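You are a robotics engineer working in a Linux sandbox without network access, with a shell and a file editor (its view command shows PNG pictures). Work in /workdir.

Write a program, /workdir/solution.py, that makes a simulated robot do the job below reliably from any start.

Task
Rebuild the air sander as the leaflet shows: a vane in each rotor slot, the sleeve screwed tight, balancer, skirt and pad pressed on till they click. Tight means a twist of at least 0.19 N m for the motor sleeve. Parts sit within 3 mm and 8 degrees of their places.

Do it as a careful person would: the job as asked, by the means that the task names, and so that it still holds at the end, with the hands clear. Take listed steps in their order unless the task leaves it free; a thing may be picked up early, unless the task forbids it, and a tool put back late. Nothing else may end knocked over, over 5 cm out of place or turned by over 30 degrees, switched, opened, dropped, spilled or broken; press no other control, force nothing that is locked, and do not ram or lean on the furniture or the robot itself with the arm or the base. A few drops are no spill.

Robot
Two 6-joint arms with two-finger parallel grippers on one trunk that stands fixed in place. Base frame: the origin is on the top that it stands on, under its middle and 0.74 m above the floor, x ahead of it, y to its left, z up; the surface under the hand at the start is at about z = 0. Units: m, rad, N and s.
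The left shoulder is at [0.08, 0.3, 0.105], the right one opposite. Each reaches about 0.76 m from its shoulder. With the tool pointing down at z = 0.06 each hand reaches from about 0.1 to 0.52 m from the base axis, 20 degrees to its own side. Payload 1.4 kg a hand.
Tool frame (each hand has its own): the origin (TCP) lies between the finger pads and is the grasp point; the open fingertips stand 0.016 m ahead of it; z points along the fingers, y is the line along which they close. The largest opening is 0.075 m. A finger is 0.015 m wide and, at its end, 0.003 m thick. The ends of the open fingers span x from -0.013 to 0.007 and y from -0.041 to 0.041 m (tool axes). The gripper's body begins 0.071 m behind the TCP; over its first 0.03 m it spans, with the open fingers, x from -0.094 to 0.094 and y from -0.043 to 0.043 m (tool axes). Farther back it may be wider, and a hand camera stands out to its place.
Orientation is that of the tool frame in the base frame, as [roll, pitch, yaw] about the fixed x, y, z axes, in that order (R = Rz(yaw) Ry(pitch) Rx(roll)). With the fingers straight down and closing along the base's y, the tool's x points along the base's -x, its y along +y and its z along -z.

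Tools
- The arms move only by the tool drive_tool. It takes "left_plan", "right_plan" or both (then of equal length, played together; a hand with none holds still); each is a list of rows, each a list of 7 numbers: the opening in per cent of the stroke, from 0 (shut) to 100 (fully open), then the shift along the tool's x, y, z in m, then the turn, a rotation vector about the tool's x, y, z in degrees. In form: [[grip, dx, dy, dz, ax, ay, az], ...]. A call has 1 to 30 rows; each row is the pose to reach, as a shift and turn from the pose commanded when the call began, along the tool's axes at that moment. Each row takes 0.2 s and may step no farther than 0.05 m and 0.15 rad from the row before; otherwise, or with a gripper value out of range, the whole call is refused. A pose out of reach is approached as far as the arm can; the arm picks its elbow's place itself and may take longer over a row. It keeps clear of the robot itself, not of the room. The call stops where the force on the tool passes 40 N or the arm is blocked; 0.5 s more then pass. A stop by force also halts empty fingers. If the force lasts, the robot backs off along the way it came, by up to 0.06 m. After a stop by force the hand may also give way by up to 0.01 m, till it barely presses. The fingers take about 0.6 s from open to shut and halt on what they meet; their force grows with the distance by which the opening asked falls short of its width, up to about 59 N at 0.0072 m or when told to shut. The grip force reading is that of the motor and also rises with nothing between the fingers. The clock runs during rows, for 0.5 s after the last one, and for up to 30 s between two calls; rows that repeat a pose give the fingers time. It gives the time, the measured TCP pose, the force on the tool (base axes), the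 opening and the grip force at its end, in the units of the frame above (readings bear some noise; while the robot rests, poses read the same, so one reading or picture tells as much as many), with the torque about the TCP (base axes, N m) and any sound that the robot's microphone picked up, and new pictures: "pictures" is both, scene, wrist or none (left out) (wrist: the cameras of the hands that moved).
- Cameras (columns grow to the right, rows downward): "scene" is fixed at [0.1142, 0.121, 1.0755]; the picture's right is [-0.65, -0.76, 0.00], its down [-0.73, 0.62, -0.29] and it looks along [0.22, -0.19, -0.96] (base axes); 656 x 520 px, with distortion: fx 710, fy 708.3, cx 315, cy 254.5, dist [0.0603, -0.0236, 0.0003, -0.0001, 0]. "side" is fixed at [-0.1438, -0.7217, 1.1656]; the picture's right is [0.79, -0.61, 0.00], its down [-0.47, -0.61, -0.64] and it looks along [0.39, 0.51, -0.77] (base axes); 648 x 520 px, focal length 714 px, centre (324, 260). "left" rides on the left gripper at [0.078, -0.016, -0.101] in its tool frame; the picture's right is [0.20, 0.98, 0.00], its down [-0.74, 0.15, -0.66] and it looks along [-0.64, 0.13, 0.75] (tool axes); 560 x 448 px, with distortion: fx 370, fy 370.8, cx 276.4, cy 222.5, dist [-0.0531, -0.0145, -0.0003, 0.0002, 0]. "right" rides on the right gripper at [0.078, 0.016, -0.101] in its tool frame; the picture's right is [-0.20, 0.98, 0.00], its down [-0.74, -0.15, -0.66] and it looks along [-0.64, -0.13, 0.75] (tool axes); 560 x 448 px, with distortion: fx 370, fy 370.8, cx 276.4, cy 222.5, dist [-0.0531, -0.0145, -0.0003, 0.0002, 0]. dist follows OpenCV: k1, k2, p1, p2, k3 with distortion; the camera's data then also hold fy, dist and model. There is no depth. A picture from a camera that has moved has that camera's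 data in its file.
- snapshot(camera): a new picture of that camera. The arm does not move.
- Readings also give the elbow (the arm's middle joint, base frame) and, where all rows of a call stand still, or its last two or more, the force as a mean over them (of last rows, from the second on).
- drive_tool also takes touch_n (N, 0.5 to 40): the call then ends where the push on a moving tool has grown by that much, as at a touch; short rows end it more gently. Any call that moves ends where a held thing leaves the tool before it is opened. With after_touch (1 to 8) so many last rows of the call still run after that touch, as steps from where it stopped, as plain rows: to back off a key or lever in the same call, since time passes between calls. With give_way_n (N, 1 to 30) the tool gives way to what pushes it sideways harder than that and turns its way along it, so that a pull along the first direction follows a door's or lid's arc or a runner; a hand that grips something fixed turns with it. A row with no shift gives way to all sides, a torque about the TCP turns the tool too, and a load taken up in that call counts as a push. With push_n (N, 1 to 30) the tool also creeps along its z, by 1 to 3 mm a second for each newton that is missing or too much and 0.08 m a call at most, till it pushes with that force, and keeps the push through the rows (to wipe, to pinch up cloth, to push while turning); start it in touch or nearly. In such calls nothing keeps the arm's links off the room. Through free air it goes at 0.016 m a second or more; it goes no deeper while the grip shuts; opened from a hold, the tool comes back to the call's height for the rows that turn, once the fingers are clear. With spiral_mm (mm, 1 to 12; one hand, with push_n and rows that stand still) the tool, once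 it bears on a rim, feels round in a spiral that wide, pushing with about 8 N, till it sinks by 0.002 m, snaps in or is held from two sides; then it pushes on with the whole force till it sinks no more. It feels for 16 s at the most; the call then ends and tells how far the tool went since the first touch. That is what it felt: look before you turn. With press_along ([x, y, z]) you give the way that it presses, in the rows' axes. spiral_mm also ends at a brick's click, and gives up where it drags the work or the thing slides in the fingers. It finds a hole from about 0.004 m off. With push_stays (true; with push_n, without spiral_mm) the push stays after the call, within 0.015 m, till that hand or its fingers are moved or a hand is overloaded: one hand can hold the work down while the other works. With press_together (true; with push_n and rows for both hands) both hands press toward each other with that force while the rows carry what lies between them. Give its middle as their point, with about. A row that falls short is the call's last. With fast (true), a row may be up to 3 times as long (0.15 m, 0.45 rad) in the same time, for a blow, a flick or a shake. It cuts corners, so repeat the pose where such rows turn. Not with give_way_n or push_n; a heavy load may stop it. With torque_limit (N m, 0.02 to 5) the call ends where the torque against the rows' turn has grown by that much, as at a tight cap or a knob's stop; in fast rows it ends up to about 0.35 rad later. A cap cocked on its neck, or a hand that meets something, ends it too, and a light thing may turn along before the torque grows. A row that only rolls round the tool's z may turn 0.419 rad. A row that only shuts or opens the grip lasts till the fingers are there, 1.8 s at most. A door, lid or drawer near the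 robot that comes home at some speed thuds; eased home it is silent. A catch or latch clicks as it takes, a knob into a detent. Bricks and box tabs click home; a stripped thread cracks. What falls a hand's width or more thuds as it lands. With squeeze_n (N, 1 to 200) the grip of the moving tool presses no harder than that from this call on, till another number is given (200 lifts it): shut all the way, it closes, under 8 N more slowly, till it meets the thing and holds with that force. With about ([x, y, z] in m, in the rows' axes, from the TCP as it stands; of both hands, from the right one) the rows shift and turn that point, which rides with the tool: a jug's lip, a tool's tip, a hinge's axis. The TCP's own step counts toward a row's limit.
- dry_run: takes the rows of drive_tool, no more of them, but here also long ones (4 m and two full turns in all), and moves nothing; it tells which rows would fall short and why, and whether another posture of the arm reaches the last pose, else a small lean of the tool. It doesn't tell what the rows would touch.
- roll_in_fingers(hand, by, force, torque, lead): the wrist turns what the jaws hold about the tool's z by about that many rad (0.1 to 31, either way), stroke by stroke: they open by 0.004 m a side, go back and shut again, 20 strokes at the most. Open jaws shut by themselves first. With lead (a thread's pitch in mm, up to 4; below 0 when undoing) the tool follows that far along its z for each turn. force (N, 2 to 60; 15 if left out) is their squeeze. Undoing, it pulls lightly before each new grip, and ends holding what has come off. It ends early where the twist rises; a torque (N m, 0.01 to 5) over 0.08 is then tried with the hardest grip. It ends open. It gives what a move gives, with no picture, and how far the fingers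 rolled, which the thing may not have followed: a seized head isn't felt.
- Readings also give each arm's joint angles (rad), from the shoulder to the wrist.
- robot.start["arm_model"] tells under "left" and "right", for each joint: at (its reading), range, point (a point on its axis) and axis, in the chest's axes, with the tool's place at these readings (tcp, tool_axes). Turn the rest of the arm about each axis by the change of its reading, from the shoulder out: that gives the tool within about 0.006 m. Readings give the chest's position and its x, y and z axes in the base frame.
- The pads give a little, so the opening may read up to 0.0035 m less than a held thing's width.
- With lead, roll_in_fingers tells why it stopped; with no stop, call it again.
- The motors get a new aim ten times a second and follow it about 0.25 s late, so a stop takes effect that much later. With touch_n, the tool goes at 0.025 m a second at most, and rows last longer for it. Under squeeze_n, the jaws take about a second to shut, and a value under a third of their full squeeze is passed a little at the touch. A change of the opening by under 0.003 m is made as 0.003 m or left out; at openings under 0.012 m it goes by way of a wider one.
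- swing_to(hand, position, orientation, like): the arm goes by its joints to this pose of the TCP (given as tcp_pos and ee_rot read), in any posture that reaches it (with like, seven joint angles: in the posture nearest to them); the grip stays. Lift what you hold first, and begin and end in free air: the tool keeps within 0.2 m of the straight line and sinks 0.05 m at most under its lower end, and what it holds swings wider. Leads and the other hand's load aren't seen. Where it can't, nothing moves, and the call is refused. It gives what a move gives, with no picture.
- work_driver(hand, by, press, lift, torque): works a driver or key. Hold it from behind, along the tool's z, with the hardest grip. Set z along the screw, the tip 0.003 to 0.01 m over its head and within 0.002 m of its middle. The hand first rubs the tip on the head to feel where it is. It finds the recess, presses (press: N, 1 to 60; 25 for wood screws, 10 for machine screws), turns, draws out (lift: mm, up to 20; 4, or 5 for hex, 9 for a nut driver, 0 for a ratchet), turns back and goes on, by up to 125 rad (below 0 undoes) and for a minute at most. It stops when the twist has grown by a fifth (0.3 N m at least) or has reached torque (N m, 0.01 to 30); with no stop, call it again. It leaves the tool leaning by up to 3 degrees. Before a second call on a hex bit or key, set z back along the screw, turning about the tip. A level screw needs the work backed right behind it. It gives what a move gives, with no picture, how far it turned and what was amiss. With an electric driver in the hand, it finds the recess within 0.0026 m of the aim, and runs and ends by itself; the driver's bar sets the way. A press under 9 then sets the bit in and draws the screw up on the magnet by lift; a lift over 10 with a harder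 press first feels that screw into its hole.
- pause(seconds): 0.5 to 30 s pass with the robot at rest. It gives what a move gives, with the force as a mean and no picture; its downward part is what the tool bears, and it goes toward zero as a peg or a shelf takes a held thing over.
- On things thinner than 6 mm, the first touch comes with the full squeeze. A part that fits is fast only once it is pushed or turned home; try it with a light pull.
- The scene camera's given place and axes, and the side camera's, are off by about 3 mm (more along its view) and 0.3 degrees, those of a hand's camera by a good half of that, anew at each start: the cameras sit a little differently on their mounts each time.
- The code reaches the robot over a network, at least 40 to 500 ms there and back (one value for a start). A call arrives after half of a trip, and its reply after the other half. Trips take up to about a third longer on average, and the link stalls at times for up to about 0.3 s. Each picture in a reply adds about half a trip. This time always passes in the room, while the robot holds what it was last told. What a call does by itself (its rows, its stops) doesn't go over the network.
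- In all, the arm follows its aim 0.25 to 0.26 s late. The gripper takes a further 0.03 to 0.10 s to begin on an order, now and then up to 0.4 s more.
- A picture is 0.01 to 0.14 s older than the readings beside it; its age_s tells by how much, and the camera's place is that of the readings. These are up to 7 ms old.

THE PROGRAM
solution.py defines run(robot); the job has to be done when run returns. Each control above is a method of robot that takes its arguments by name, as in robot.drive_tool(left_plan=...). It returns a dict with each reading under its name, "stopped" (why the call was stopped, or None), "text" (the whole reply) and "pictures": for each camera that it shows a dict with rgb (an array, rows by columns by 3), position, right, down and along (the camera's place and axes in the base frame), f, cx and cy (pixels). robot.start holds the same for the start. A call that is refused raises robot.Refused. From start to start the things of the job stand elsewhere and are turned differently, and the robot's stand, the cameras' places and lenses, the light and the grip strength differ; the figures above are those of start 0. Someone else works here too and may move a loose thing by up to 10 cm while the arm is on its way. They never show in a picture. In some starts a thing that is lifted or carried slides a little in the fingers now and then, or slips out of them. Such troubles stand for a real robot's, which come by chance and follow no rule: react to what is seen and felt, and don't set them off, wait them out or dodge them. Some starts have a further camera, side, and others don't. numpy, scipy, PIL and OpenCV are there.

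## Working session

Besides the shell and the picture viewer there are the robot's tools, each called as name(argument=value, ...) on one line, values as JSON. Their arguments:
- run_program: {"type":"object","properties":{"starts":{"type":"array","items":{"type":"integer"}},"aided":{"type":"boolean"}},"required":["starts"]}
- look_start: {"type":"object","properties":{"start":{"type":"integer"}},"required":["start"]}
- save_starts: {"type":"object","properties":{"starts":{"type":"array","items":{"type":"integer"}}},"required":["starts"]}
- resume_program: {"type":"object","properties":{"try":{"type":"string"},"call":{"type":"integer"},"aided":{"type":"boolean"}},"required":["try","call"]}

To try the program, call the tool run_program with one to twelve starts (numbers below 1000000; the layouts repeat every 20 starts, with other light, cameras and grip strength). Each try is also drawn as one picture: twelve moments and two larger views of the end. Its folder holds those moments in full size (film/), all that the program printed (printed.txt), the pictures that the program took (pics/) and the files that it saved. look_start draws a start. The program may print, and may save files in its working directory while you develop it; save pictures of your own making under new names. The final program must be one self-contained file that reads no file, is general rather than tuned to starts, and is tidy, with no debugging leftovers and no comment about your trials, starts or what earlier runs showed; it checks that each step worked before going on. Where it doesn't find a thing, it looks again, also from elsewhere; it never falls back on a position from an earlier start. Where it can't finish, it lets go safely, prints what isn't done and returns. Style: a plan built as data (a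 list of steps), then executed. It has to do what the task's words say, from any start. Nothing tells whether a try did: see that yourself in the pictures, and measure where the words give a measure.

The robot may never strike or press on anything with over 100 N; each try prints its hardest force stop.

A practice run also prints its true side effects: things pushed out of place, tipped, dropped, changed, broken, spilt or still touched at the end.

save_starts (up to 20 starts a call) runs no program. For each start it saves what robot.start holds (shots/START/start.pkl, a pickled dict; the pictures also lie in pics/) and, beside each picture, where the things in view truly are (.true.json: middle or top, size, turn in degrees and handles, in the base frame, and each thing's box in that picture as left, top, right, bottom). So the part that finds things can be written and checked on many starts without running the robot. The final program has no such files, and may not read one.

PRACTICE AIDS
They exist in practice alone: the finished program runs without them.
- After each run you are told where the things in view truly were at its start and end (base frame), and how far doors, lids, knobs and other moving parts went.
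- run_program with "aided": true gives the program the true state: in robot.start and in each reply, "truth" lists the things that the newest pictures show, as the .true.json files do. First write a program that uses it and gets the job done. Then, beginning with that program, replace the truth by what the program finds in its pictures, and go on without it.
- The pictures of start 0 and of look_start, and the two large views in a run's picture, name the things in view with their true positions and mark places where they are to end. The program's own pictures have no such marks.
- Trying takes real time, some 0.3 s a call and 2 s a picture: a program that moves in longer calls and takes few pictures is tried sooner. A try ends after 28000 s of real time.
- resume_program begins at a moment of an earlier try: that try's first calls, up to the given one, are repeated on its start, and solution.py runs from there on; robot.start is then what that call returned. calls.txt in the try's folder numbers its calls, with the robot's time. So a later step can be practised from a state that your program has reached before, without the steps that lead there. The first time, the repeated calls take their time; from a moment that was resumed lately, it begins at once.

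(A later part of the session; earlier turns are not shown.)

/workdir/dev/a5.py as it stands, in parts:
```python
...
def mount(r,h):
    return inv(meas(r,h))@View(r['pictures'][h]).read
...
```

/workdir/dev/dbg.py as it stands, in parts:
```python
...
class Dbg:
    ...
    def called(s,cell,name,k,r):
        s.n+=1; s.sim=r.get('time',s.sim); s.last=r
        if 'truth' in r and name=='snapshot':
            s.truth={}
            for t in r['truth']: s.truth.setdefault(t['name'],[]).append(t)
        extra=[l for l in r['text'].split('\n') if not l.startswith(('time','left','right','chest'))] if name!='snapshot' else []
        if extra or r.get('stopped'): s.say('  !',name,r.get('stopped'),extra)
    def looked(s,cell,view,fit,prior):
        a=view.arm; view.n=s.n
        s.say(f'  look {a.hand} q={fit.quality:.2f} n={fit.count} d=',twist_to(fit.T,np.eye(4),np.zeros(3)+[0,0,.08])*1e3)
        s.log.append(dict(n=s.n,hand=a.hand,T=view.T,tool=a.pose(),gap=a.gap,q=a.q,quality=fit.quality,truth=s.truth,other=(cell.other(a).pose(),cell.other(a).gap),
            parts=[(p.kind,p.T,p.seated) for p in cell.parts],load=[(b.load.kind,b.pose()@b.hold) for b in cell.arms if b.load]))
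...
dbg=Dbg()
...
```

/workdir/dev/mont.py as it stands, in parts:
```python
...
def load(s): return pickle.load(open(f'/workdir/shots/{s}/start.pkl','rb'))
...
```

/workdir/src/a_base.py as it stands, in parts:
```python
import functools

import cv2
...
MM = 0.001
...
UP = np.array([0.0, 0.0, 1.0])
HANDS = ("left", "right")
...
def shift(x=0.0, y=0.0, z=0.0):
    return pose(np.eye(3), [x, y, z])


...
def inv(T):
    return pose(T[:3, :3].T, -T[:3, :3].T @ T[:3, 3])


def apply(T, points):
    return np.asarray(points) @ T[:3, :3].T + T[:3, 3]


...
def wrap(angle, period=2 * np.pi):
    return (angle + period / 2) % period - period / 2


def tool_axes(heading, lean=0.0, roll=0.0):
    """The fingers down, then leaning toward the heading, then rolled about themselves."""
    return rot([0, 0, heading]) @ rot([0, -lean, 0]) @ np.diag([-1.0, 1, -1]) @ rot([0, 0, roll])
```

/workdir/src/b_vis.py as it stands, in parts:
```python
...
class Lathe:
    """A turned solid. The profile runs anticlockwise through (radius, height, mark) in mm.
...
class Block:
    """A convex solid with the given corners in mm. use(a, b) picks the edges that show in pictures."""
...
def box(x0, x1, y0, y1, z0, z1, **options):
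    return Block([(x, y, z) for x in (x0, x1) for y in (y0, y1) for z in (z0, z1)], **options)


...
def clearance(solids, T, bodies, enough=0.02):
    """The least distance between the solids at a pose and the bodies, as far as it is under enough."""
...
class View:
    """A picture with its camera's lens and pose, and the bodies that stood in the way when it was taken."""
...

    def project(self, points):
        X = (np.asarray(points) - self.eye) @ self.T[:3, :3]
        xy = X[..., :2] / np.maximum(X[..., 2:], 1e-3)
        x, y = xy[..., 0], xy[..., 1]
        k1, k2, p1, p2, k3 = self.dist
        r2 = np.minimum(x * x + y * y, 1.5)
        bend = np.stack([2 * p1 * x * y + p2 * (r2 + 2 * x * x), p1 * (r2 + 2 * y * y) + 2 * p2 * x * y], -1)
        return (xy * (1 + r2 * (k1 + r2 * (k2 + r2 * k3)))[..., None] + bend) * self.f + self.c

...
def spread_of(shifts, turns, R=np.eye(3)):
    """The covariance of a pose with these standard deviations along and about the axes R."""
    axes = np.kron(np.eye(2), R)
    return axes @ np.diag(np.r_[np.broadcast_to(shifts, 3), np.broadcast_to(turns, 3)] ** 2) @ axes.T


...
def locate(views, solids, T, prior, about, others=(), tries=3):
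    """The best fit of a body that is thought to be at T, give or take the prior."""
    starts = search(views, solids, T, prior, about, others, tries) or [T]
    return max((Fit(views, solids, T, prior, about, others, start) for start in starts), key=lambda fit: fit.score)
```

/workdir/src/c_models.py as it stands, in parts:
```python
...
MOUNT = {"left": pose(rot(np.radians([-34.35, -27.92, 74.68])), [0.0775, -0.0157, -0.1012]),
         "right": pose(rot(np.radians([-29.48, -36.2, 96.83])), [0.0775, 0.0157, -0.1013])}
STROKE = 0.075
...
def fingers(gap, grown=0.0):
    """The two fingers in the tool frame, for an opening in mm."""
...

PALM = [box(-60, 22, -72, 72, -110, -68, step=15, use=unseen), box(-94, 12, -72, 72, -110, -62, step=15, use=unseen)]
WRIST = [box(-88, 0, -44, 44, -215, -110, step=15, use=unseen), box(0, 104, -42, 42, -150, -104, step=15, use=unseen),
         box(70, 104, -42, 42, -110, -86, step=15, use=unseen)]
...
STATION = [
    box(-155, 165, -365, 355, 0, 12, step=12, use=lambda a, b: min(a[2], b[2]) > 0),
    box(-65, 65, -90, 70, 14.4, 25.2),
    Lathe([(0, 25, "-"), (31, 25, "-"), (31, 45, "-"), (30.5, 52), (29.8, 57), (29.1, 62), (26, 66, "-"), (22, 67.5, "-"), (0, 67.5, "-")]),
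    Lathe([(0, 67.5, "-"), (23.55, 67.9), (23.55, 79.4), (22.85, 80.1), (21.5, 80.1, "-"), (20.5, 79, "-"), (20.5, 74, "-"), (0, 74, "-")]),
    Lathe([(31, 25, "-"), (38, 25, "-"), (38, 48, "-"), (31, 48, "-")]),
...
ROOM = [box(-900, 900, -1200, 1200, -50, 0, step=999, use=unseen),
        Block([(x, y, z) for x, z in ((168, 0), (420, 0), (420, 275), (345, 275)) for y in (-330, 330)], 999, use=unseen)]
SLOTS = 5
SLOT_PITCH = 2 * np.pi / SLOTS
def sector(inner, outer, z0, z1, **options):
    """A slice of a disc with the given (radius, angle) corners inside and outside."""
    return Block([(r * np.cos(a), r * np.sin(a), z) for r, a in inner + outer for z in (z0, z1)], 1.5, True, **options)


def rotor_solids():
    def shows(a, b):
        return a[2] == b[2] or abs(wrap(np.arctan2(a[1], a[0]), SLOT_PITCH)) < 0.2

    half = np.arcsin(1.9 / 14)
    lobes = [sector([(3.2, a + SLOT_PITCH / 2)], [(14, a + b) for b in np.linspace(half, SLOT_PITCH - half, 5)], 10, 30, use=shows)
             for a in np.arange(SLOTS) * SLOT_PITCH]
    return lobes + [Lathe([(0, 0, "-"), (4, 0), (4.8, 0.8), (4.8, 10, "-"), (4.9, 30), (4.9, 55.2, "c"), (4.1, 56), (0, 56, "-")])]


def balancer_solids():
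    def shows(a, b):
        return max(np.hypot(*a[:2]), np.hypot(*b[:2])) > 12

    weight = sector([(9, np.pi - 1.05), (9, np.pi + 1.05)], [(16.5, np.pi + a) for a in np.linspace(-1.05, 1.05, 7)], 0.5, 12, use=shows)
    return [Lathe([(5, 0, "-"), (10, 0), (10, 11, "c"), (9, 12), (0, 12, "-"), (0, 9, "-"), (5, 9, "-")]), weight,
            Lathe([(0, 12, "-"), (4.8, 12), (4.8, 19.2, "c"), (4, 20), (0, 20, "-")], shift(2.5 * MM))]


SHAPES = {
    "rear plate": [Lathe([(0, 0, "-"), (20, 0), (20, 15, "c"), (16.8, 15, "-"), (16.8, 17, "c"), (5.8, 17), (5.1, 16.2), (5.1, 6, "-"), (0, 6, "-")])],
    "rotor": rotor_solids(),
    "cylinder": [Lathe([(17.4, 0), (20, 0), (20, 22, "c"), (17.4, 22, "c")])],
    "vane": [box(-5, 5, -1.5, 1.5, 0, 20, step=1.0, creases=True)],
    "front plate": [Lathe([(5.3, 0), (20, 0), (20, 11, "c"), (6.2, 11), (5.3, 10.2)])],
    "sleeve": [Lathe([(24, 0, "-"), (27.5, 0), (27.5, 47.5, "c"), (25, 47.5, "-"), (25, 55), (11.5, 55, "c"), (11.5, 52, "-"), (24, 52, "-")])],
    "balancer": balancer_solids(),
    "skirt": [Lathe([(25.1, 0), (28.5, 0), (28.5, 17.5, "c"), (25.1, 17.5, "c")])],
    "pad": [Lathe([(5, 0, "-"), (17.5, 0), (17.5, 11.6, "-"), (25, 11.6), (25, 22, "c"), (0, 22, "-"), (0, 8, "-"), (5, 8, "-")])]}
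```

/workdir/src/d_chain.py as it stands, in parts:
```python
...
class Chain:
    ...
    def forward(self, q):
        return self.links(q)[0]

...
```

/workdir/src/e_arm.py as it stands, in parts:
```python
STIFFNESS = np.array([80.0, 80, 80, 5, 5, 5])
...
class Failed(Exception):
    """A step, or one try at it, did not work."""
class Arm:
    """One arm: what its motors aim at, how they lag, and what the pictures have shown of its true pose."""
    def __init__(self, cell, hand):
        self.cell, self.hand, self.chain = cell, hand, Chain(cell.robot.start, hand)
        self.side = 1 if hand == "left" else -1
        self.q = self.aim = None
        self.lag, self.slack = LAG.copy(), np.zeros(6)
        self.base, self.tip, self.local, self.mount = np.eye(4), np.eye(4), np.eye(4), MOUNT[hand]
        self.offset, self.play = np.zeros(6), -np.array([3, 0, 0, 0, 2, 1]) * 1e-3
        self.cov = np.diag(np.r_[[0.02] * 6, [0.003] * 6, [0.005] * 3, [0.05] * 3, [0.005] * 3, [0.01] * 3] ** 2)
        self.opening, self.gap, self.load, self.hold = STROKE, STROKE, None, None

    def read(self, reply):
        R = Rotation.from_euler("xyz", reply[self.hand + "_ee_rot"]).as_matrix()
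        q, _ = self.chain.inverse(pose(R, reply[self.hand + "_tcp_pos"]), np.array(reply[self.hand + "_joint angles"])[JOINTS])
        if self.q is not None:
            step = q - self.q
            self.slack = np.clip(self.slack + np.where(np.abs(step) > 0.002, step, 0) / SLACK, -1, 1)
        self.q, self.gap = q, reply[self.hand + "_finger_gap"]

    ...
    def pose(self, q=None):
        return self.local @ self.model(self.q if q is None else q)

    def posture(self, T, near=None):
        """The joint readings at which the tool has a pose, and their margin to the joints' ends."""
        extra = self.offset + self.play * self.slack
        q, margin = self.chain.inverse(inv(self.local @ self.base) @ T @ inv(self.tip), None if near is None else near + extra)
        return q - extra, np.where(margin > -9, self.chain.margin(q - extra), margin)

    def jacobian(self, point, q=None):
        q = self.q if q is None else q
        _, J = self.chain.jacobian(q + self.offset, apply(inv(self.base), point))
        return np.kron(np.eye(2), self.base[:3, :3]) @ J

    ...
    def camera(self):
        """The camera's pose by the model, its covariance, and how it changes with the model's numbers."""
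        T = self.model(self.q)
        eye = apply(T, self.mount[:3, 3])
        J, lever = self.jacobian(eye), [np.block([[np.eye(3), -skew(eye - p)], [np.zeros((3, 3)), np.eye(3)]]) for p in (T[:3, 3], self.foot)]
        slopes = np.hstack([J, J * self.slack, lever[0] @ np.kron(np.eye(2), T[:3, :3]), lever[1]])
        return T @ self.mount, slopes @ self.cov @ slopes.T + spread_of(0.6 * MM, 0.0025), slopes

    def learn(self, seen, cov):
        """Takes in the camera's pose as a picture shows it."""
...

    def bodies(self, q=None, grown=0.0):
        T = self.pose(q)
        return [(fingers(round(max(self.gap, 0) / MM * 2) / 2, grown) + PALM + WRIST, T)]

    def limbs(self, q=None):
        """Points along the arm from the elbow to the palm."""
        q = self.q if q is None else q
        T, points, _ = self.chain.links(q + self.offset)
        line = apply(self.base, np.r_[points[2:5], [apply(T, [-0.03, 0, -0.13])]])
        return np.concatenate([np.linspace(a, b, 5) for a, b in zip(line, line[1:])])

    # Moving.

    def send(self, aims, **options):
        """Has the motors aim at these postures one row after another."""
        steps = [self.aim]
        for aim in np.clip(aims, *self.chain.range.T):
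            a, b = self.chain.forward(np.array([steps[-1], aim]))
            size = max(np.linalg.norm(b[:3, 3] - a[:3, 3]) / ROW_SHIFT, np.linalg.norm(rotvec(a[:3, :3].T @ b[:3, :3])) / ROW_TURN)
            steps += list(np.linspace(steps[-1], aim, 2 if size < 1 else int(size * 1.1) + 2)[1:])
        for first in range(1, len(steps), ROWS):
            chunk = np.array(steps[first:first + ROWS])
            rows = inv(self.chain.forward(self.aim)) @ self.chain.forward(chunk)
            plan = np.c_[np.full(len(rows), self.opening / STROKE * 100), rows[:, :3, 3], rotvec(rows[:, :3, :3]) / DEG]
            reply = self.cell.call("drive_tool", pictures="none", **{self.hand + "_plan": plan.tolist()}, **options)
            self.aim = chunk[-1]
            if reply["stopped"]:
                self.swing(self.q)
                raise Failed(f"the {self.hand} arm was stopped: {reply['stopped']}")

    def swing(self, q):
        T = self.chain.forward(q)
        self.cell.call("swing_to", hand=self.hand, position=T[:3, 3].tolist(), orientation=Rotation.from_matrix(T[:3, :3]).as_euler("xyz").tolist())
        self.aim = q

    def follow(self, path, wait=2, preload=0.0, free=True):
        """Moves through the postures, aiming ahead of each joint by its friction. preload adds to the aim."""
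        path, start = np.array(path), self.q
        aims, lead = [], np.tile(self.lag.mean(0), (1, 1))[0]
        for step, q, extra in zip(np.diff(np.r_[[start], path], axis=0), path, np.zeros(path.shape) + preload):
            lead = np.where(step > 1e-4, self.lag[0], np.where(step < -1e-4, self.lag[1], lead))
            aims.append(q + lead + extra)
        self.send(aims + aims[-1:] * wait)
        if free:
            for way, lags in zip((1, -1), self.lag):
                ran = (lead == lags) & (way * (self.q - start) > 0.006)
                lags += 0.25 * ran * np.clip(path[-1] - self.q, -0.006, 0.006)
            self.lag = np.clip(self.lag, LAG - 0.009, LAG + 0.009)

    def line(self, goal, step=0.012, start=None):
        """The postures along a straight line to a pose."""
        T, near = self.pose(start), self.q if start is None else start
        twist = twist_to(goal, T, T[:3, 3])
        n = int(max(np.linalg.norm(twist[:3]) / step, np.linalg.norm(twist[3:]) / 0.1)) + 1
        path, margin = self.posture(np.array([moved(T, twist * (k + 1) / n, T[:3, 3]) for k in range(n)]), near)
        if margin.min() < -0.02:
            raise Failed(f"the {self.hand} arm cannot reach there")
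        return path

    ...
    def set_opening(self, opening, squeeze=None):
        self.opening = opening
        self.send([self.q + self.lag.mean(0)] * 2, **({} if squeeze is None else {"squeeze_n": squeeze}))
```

View /workdir/v/a.png

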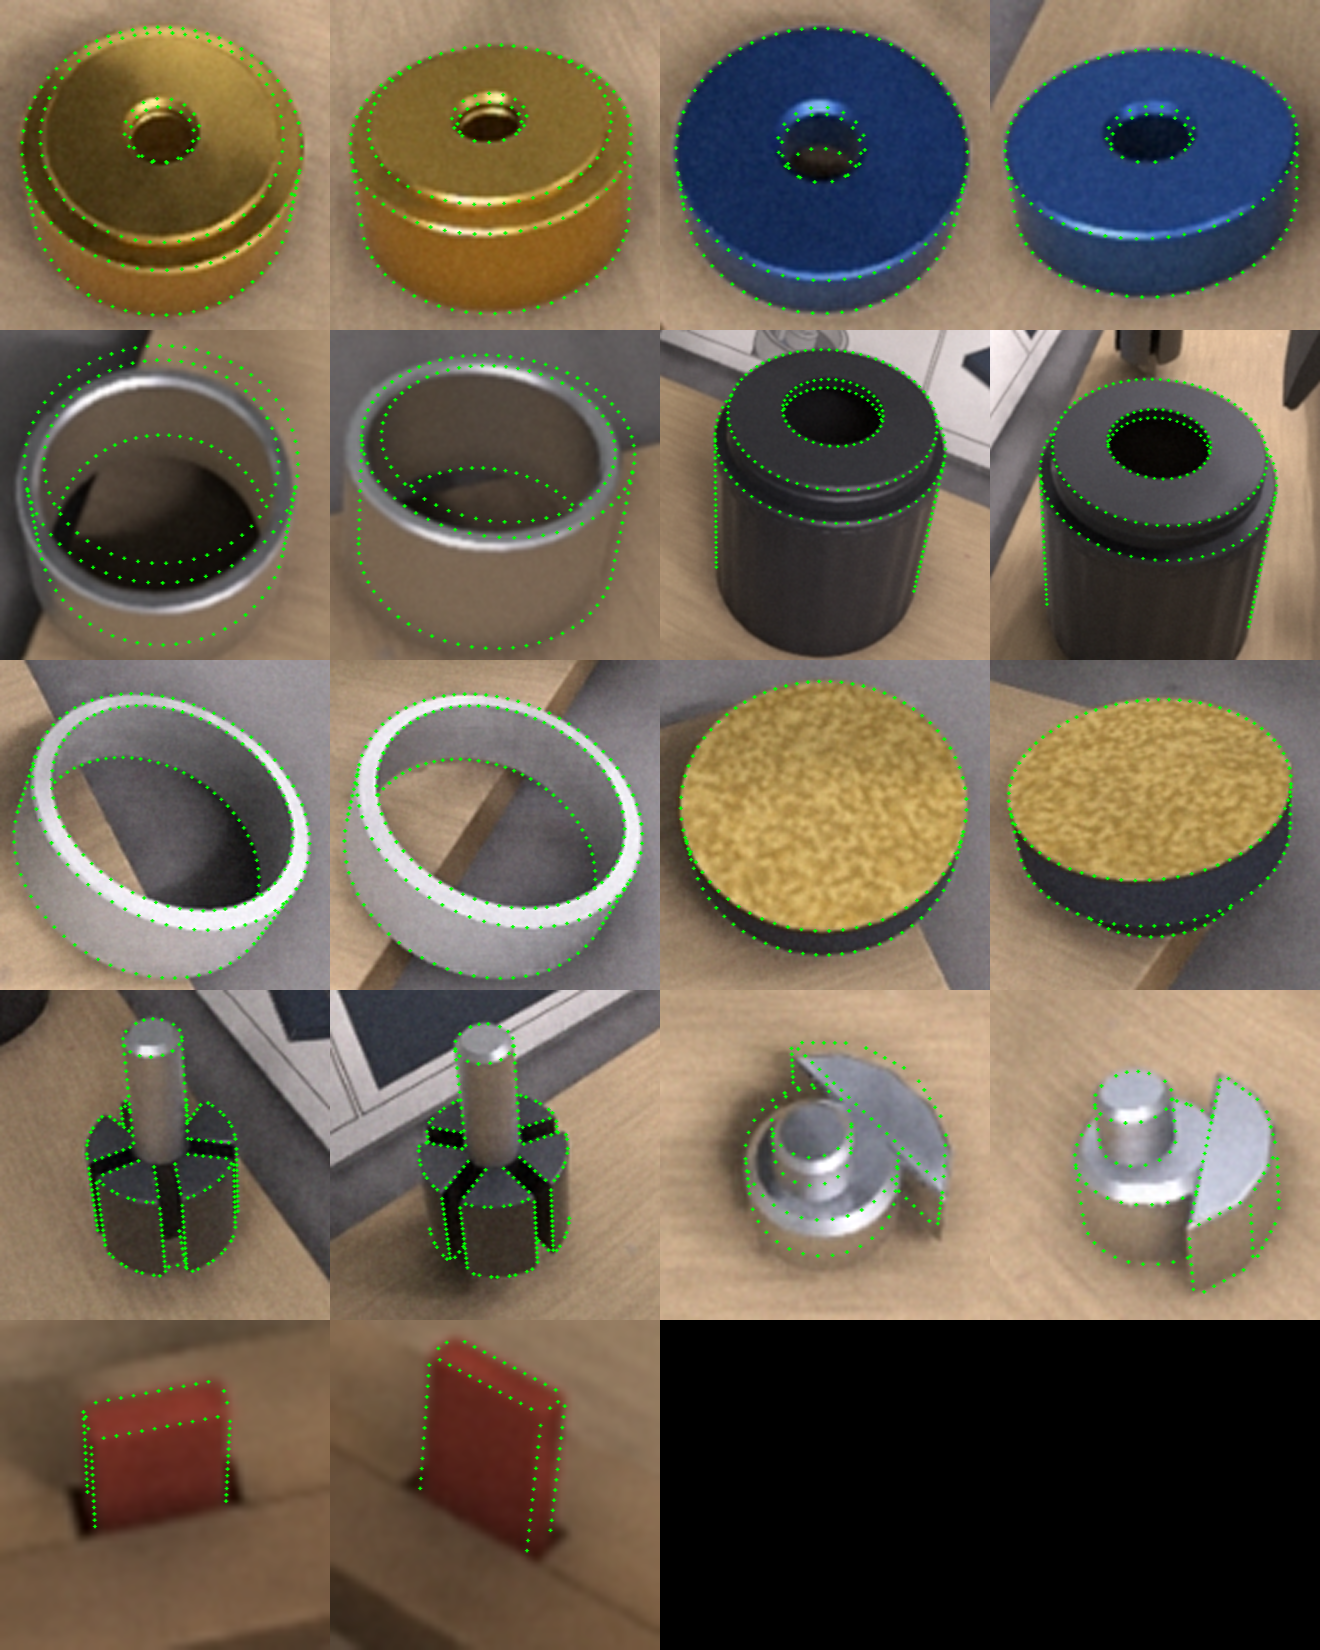

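```bash
cd /workdir; python3 - <<'E'
import re
p='src/c_models.py'; s=open(p).read()
a=s.index('def rotor_solids'); 
s=s[:a]+'''def rotor_solids():
    def shows(a, b):
        return a[2] == b[2] or abs(wrap(np.arctan2(a[1], a[0]), SLOT_PITCH)) < 0.2

    half = np.arcsin(1.95 / 14)
    lobes = [sector([(3.3, a + SLOT_PITCH / 2)], [(14, a + b) for b in np.linspace(half, SLOT_PITCH - half, 5)], 10, 30, use=shows)
             for a in np.arange(SLOTS) * SLOT_PITCH]
    return lobes + [Lathe([(0, 0, "-"), (3.3, 0), (4.1, 0.8), (4.1, 10, "-"), (5, 10, "-"), (5, 30), (5, 55.1, "c"), (4.1, 56), (0, 56, "-")])]


def balancer_solids():
    def shows(a, b):
        return abs(a[1] + b[1]) > 1

    weight = sector([], [(16.5, np.pi + a) for a in np.linspace(-1.11, 1.11, 5)], 0, 12, use=shows)
    return [Lathe([(5, 0, "-"), (10, 0), (10, 10.6, "c"), (8.6, 12), (0, 12, "-"), (0, 9, "-"), (5, 9, "-")]), weight,
            Lathe([(0, 12, "-"), (5, 12), (5, 19, "c"), (4, 20), (0, 20, "-")], shift(PIN))]


PIN = 0.002
SHAPES = {
    "rear plate": [Lathe([(0, 0, "-"), (19.8, 0), (19.8, 14.7, "c"), (16.8, 14.7, "-"), (16.8, 17, "c"), (5.3, 17), (4.5, 16.2), (4.5, 6, "-"), (0, 6, "-")])],
    "rotor": rotor_solids(),
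    "cylinder": [Lathe([(17.1, 0), (19.9, 0), (19.9, 21.8, "c"), (17.1, 21.8, "c")])],
    "vane": [box(-5, 5, -1.5, 1.5, 0, 20, step=1.0)],
    "front plate": [Lathe([(5.4, 0), (19.9, 0), (19.9, 10.6, "c"), (6.3, 10.7), (5.4, 9.8)])],
    "sleeve": [Lathe([(23.6, 0, "-"), (27.45, 0), (27.45, 48.3, "c"), (24.5, 48.3, "-"), (24.5, 54.8), (11.8, 54.8, "c"), (11.8, 52, "-"), (23.6, 52, "-")])],
    "balancer": balancer_solids(),
    "skirt": [Lathe([(24.9, 0), (28.55, 0), (28.55, 17.5, "c"), (24.9, 17.5, "c")])],
    "pad": [Lathe([(5, 0, "-"), (17.8, 0), (17.8, 11.5, "-"), (25.15, 11.5), (25.15, 21.8, "c"), (0, 21.8, "-"), (0, 8, "-"), (5, 8, "-")])]}
REDNESS = np.array([[1.0, -2.0, 1.0]] * 3)


'''
s=s.replace('''PALM = [''','''TIP, JAW_FRONT, JAW_BACK = 16.3 * MM, 8.2 * MM, -8 * MM


@functools.lru_cache(128)
def jaws(gap, grown=0.0):
    """The room that the two fingers take up in the tool frame, for an opening in mm."""
    def section(side, z, back, outer):
        return [(x, side * (gap / 2 + y), z) for x, y in ((8.3, 0), (8.3, outer), (back, 0), (back, min(outer, 3)))]

    solids = []
    for side in (1, -1):
        tip, knee, root = section(side, 16.3, -8, 3.3), section(side, -15, -27, 7), section(side, -70, -75, 29)
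        solids += [Block(tip + knee, 4, grown=grown, use=unseen), Block(knee + root, 8, grown=grown, use=unseen)]
    return solids


PALM = [''',1)
open(p,'w').write(s)

p='src/b_vis.py'; s=open(p).read()
s=s.replace('''    def project(self, points):''','''    def tinted(self, mix):
        """The same picture with its colours mixed anew."""
        view = copy.copy(self)
        view.smooth, view.maps = cv2.transform(self.smooth, mix) / np.float32(2), {}
        return view

    def project(self, points):''',1)
open(p,'w').write(s)
p='src/a_base.py'; s=open(p).read()
s=s.replace('import functools\n','import copy\nimport functools\nimport itertools\nfrom collections import namedtuple\n',1)
s=s.replace('''def tool_axes(''','''def tilt(T):
    return np.arccos(np.clip(T[2, 2], -1, 1))


def yaw(T):
    return np.arctan2(T[1, 0] - T[0, 1], T[0, 0] + T[1, 1])


def toward(heading):
    return np.array([np.cos(heading), np.sin(heading), 0.0])


def tool_axes(''',1)
open(p,'w').write(s)

p='src/e_arm.py'; s=open(p).read()
s=s.replace('''        T = self.pose(q)
        return [(fingers(round(max(self.gap, 0) / MM * 2) / 2, grown) + PALM + WRIST, T)]
''','''        return [(jaws(round((self.gap if gap is None else gap) / MM), grown) + PALM + WRIST, self.pose(q))]
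''').replace('def bodies(self, q=None, grown=0.0):','def bodies(self, q=None, gap=None, grown=0.0):')
s=s.replace('''    # Moving.
''','''    def unfolded(self, q):
        """Whether the hand and its camera keep away from the arm's own base and from the trunk."""
        T = self.chain.forward(q)
        points = (T[..., None, :3, :3] @ np.array([[0.088, 0, -0.11], [0, 0, 0]])[..., None])[..., :2, 0] + T[..., None, :2, 3]
        return (np.linalg.norm(points - self.chain.point[0, :2], axis=-1).min(-1) > 0.105) & (np.linalg.norm(points, axis=-1).min(-1) > 0.12)

    # Moving.
''')
s=s.replace('''            if reply["stopped"]:
                self.swing(self.q)
                raise Failed(f"the {self.hand} arm was stopped: {reply['stopped']}")
''','''            if reply["stopped"] or np.abs(self.aim - self.q).max() > leeway:
                self.swing(self.q)
                raise Failed(f"the {self.hand} arm was stopped: {reply['stopped'] or 'it fell short'}")
''').replace('def send(self, aims, **options):','def send(self, aims, leeway=0.12, **options):')
s=s.replace("aims, lead = [], np.tile(self.lag.mean(0), (1, 1))[0]","aims, lead = [], self.lag.mean(0)")
s=s.replace("        self.send(aims + aims[-1:] * wait)\n","        self.send(aims + aims[-1:] * wait, 0.12 if free else 0.6)\n")
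s=s.replace("aims.append(q + lead + extra)","aims.append(q + lead + extra + self.bearing(q))")
s=s.replace('''    def line(self''','''    def bearing(self, q):
        """How far the aim has to lead for the arm to bear its load."""
        return self.push(self.pose(q)[:3, 3], UP * self.weight, q=q) if self.weight else 0.0

    def push(self, point, force, torque=(0, 0, 0), q=None):
        """How far the aim has to lead for the tool to give a force and a torque at a point."""
        return np.r_[force, torque] @ self.jacobian(point, q) / STIFFNESS

    def line(self''')
s=s.replace("self.opening, self.gap, self.load, self.hold = STROKE, STROKE, None, None","self.opening, self.gap, self.load, self.hold, self.weight = STROKE, STROKE, None, None, 0.0")
s=s.replace("self.send([self.q + self.lag.mean(0)] * 2,","self.send([self.q + self.lag.mean(0) + self.bearing(self.q)] * 2,")
s=s.replace('''        self.q, self.gap = q, reply[self.hand + "_finger_gap"]''','''        self.q, self.gap = q, max(reply[self.hand + "_finger_gap"], 0.0)''')
s=s.replace("        return q - extra, np.where(margin > -9, self.chain.margin(q - extra), margin)","        return q - extra, np.where((margin > -9) & self.unfolded(q), self.chain.margin(q - extra), -9.0)")
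open(p,'w').write(s)
E
cat > src/f_cell.py <<'E'
# ---------------------------------------------------------------- the cell: looking and getting about

class Part:
    """A part of the sander and what is known of it."""

    def __init__(self, kind):
        self.kind, self.solids = kind, SHAPES[kind]
        self.height = max(s.cloud[:, 2].max() for s in self.solids)
        self.T, self.seated = None, False

    def middle(self, T=None):
        return apply(self.T if T is None else T, [0, 0, self.height / 2])

    def find(self, views, T, prior, others, tries=3):
        """The part's best fit in the pictures, near a pose."""
        views = [view.tinted(REDNESS) for view in views] if self.kind == "vane" else views
        fit = locate(views, self.solids, T, prior, self.middle(T), others, tries)
        dbg.fitted(self, views, fit, T, others)  #D
        return fit


class Cell:
    """The robot, the station and the parts. Poses are in the station's frame: on the table under the sander's axis."""

    def __init__(self, robot):
        self.robot = robot
        self.arms = [Arm(self, hand) for hand in HANDS]
        self.parts = [Part(kind) for kind in SHAPES for _ in range(SLOTS if kind == "vane" else 1)]
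        self.sounds = []
        for arm in self.arms:
            arm.read(robot.start)

    def call(self, name, **arguments):
        try:
            reply = getattr(self.robot, name)(**arguments)
        except self.robot.Refused as refusal:
            raise Failed(f"{name} was refused: {refusal}") from None
        dbg.called(self, name, arguments, reply)  #D
        if "time" in reply:
            for arm in self.arms:
                arm.read(reply)
        return reply

    def other(self, arm):
        return self.arms[arm is self.arms[0]]

    def part(self, kind):
        return next(part for part in self.parts if part.kind == kind)

    def things(self, *leave_out):
        """The parts that rest somewhere, as bodies."""
        held = [arm.load for arm in self.arms]
        return [(p.solids, p.T) for p in self.parts if p.T is not None and p not in held and p not in leave_out]

    def carried(self, *leave_out):
        return [(arm.load.solids, arm.pose() @ arm.hold) for arm in self.arms if arm.load and arm.load not in leave_out]

    def obstacles(self, *leave_out):
        return [(STATION + ROOM, np.eye(4))] + self.things(*leave_out)

    # Looking.

    def find_mount(self, arm, picture):
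        """Corrects the camera's place on the hand from the fingers in its picture."""
        view = View(picture)
        view.T, view.screens = MOUNT[arm.hand], [(PALM, np.eye(4))]
        fit = locate([view], fingers(round(arm.gap / MM, 1)), np.eye(4), spread_of(1.7 * MM, 0.003), view.eye)
        arm.mount = inv(fit.T) @ MOUNT[arm.hand]

    def look(self, arm):
        """A picture from the hand, with the camera's pose taken from the station in it."""
        view = View(self.call("snapshot", camera=arm.hand)["pictures"][arm.hand])
        own, hands = fingers(round(arm.gap / MM * 2) / 2, 0.7) + PALM, self.other(arm).bodies(grown=2.0)
        for _ in range(3):
            view.T, prior, _ = arm.camera()
            view.screens = [(own, view.T @ inv(arm.mount))] + hands
            fit = locate([view], STATION, np.eye(4), prior, view.eye, self.things() + self.carried(), tries=2)
            rough = np.trace(prior[3:, 3:]) > 0.02 ** 2
            if fit.quality < 0.42 or fit.count < (150 if rough else 40):
                arm.local = np.eye(4)
                break
            arm.learn(inv(fit.T) @ view.T, fit.cov + (prior * 0.02 if rough else 0))
            if not rough:
                break
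        view.T, view.screens = arm.pose() @ arm.mount, [(own, arm.pose())] + hands
        dbg.looked(self, arm, view, fit, prior)  #D
        return view

    def viewpoint(self, arm, point, distance, elevation, beside=()):
        """A free posture from which the hand's camera sees a point, also while the other arm is at the postures beside."""
        choices = list(itertools.product((0, 0.3, -0.3, 0.6, -0.6, 0.9, -0.9), (0, 0.15, -0.15, -0.3, -0.45), (0, 0.025, 0.05, 0.08), (0.12, 0.3, -0.05)))
        choices.sort(key=lambda c: abs(c[0]) * 0.7 + abs(c[1]) * 2 + c[2] * 12 + abs(c[3] - 0.12))
        poses = []
        for swerve, steeper, farther, below in choices:
            heading, angle = arm.heading(point) + swerve, elevation + steeper
            R = tool_axes(heading, 0.86 - angle + below)
            eye = point + (distance + farther) * (UP * np.sin(angle) - toward(heading) * np.cos(angle))
            poses.append(pose(R, eye - R @ (arm.mount[:3, 3] * [1, 0, 1])))
        for q, margin in zip(*arm.posture(np.array(poses))):
            if margin > 0.04 and self.room_for(arm, q, self.obstacles(), 0.016) >= 0.016 and all(self.apart(arm, q, b) > 0.01 for b in beside):
                return q
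        raise Failed(f"the {arm.hand} camera cannot get a view")

    # Getting about.

    def room_for(self, arm, q, bodies, enough, gap=None):
        """How far the hand and its load stay from the bodies at a posture."""
        (solids, T), = arm.bodies(q, gap)
        room = clearance(solids, T, bodies, enough)
        return clearance(arm.load.solids, T @ arm.hold, bodies, room) if arm.load else room

    def apart(self, arm, q, other_q=None):
        """How much room is left between the arms beyond what the robot keeps by itself."""
        other = self.other(arm)
        limbs = np.linalg.norm(arm.limbs(q)[:, None] - other.limbs(other_q), axis=2).min() - 0.12
        return min(limbs, clearance(*arm.bodies(q)[0], other.bodies(other_q), 0.05) - 0.02)

    def raised(self, arm, q, level):
        """The posture lifted by shoulder and elbow until the tool is at least at a level."""
        q, rise = q.copy(), max(level - arm.pose(q)[2, 3], 0)
        for _ in range(4):
            q[1:3] += np.linalg.lstsq(arm.jacobian(arm.pose(q)[:3, 3], q)[:3, 1:3], UP * rise / 4, rcond=None)[0]
        return np.clip(q, *(arm.chain.range + [0.02, -0.02]).T) if rise else q

    def between(self, arm, a, b, step):
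        size = max(np.linalg.norm(arm.pose(a)[:3, 3] - arm.pose(b)[:3, 3]), np.abs(b - a).max() * 0.28)
        return list(np.linspace(a, b, int(size / step) + 2)[1:]) if size > 0 else []

    def way(self, arm, goal, alone=False):
        """The corners of a way to a posture that keeps clear of everything, or None."""
        bodies, ends = self.obstacles(), [arm.q, goal]
        rooms = [self.room_for(arm, q, bodies, 0.015) - 0.001 for q in ends]
        places = [arm.pose(q)[:3, 3] for q in ends]
        closest = min(0, self.apart(arm, arm.q) - 0.002)

        def free(q):
            place = arm.pose(q)[:3, 3]
            wanted = min(0.014, *[room + 0.12 * max(np.linalg.norm(place - p) + min(room, 0) * 3, 0) for room, p in zip(rooms, places)])
            return (self.room_for(arm, q, bodies, max(wanted, 0)) >= wanted and arm.limbs(q)[:, 2].min() > 0.09
                    and (alone or self.apart(arm, q) >= closest) and (arm.unfolded(q) or not arm.unfolded(arm.q)))

        for level in (0.0, 0.07, 0.1, 0.13, 0.16, 0.19, 0.22, 0.26):
            corners = [arm.q] + [self.raised(arm, q, level) for q in ends] + [goal]
            if all(free(q) for a, b in zip(corners, corners[1:]) for q in self.between(arm, a, b, 0.011)):
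                return corners
        return None

    def travel(self, arm, goal):
        """Takes the arm to a posture. The other arm makes way if it has to."""
        corners = self.way(arm, goal)
        if corners is None and self.way(arm, goal, alone=True) is not None:
            other = self.other(arm)
            self.go(other, self.way(other, self.parking(other)))
            corners = self.way(arm, goal)
        self.go(arm, corners)

    def go(self, arm, corners):
        if corners is None:
            raise Failed(f"there is no free way for the {arm.hand} arm")
        legs = [self.between(arm, a, b, 0.035) for a, b in zip(corners, corners[1:])]
        path = [q for leg in legs for q in leg + leg[-1:]]
        if path:
            arm.follow(path, wait=1)

    def parking(self, arm):
        return arm.posture(pose(tool_axes(arm.side * 0.15, 0.45), arm.foot * [1, 1, 0] + [0.28, arm.side * 0.02, 0.2]))[0]


E
```

```text
(no output)
```

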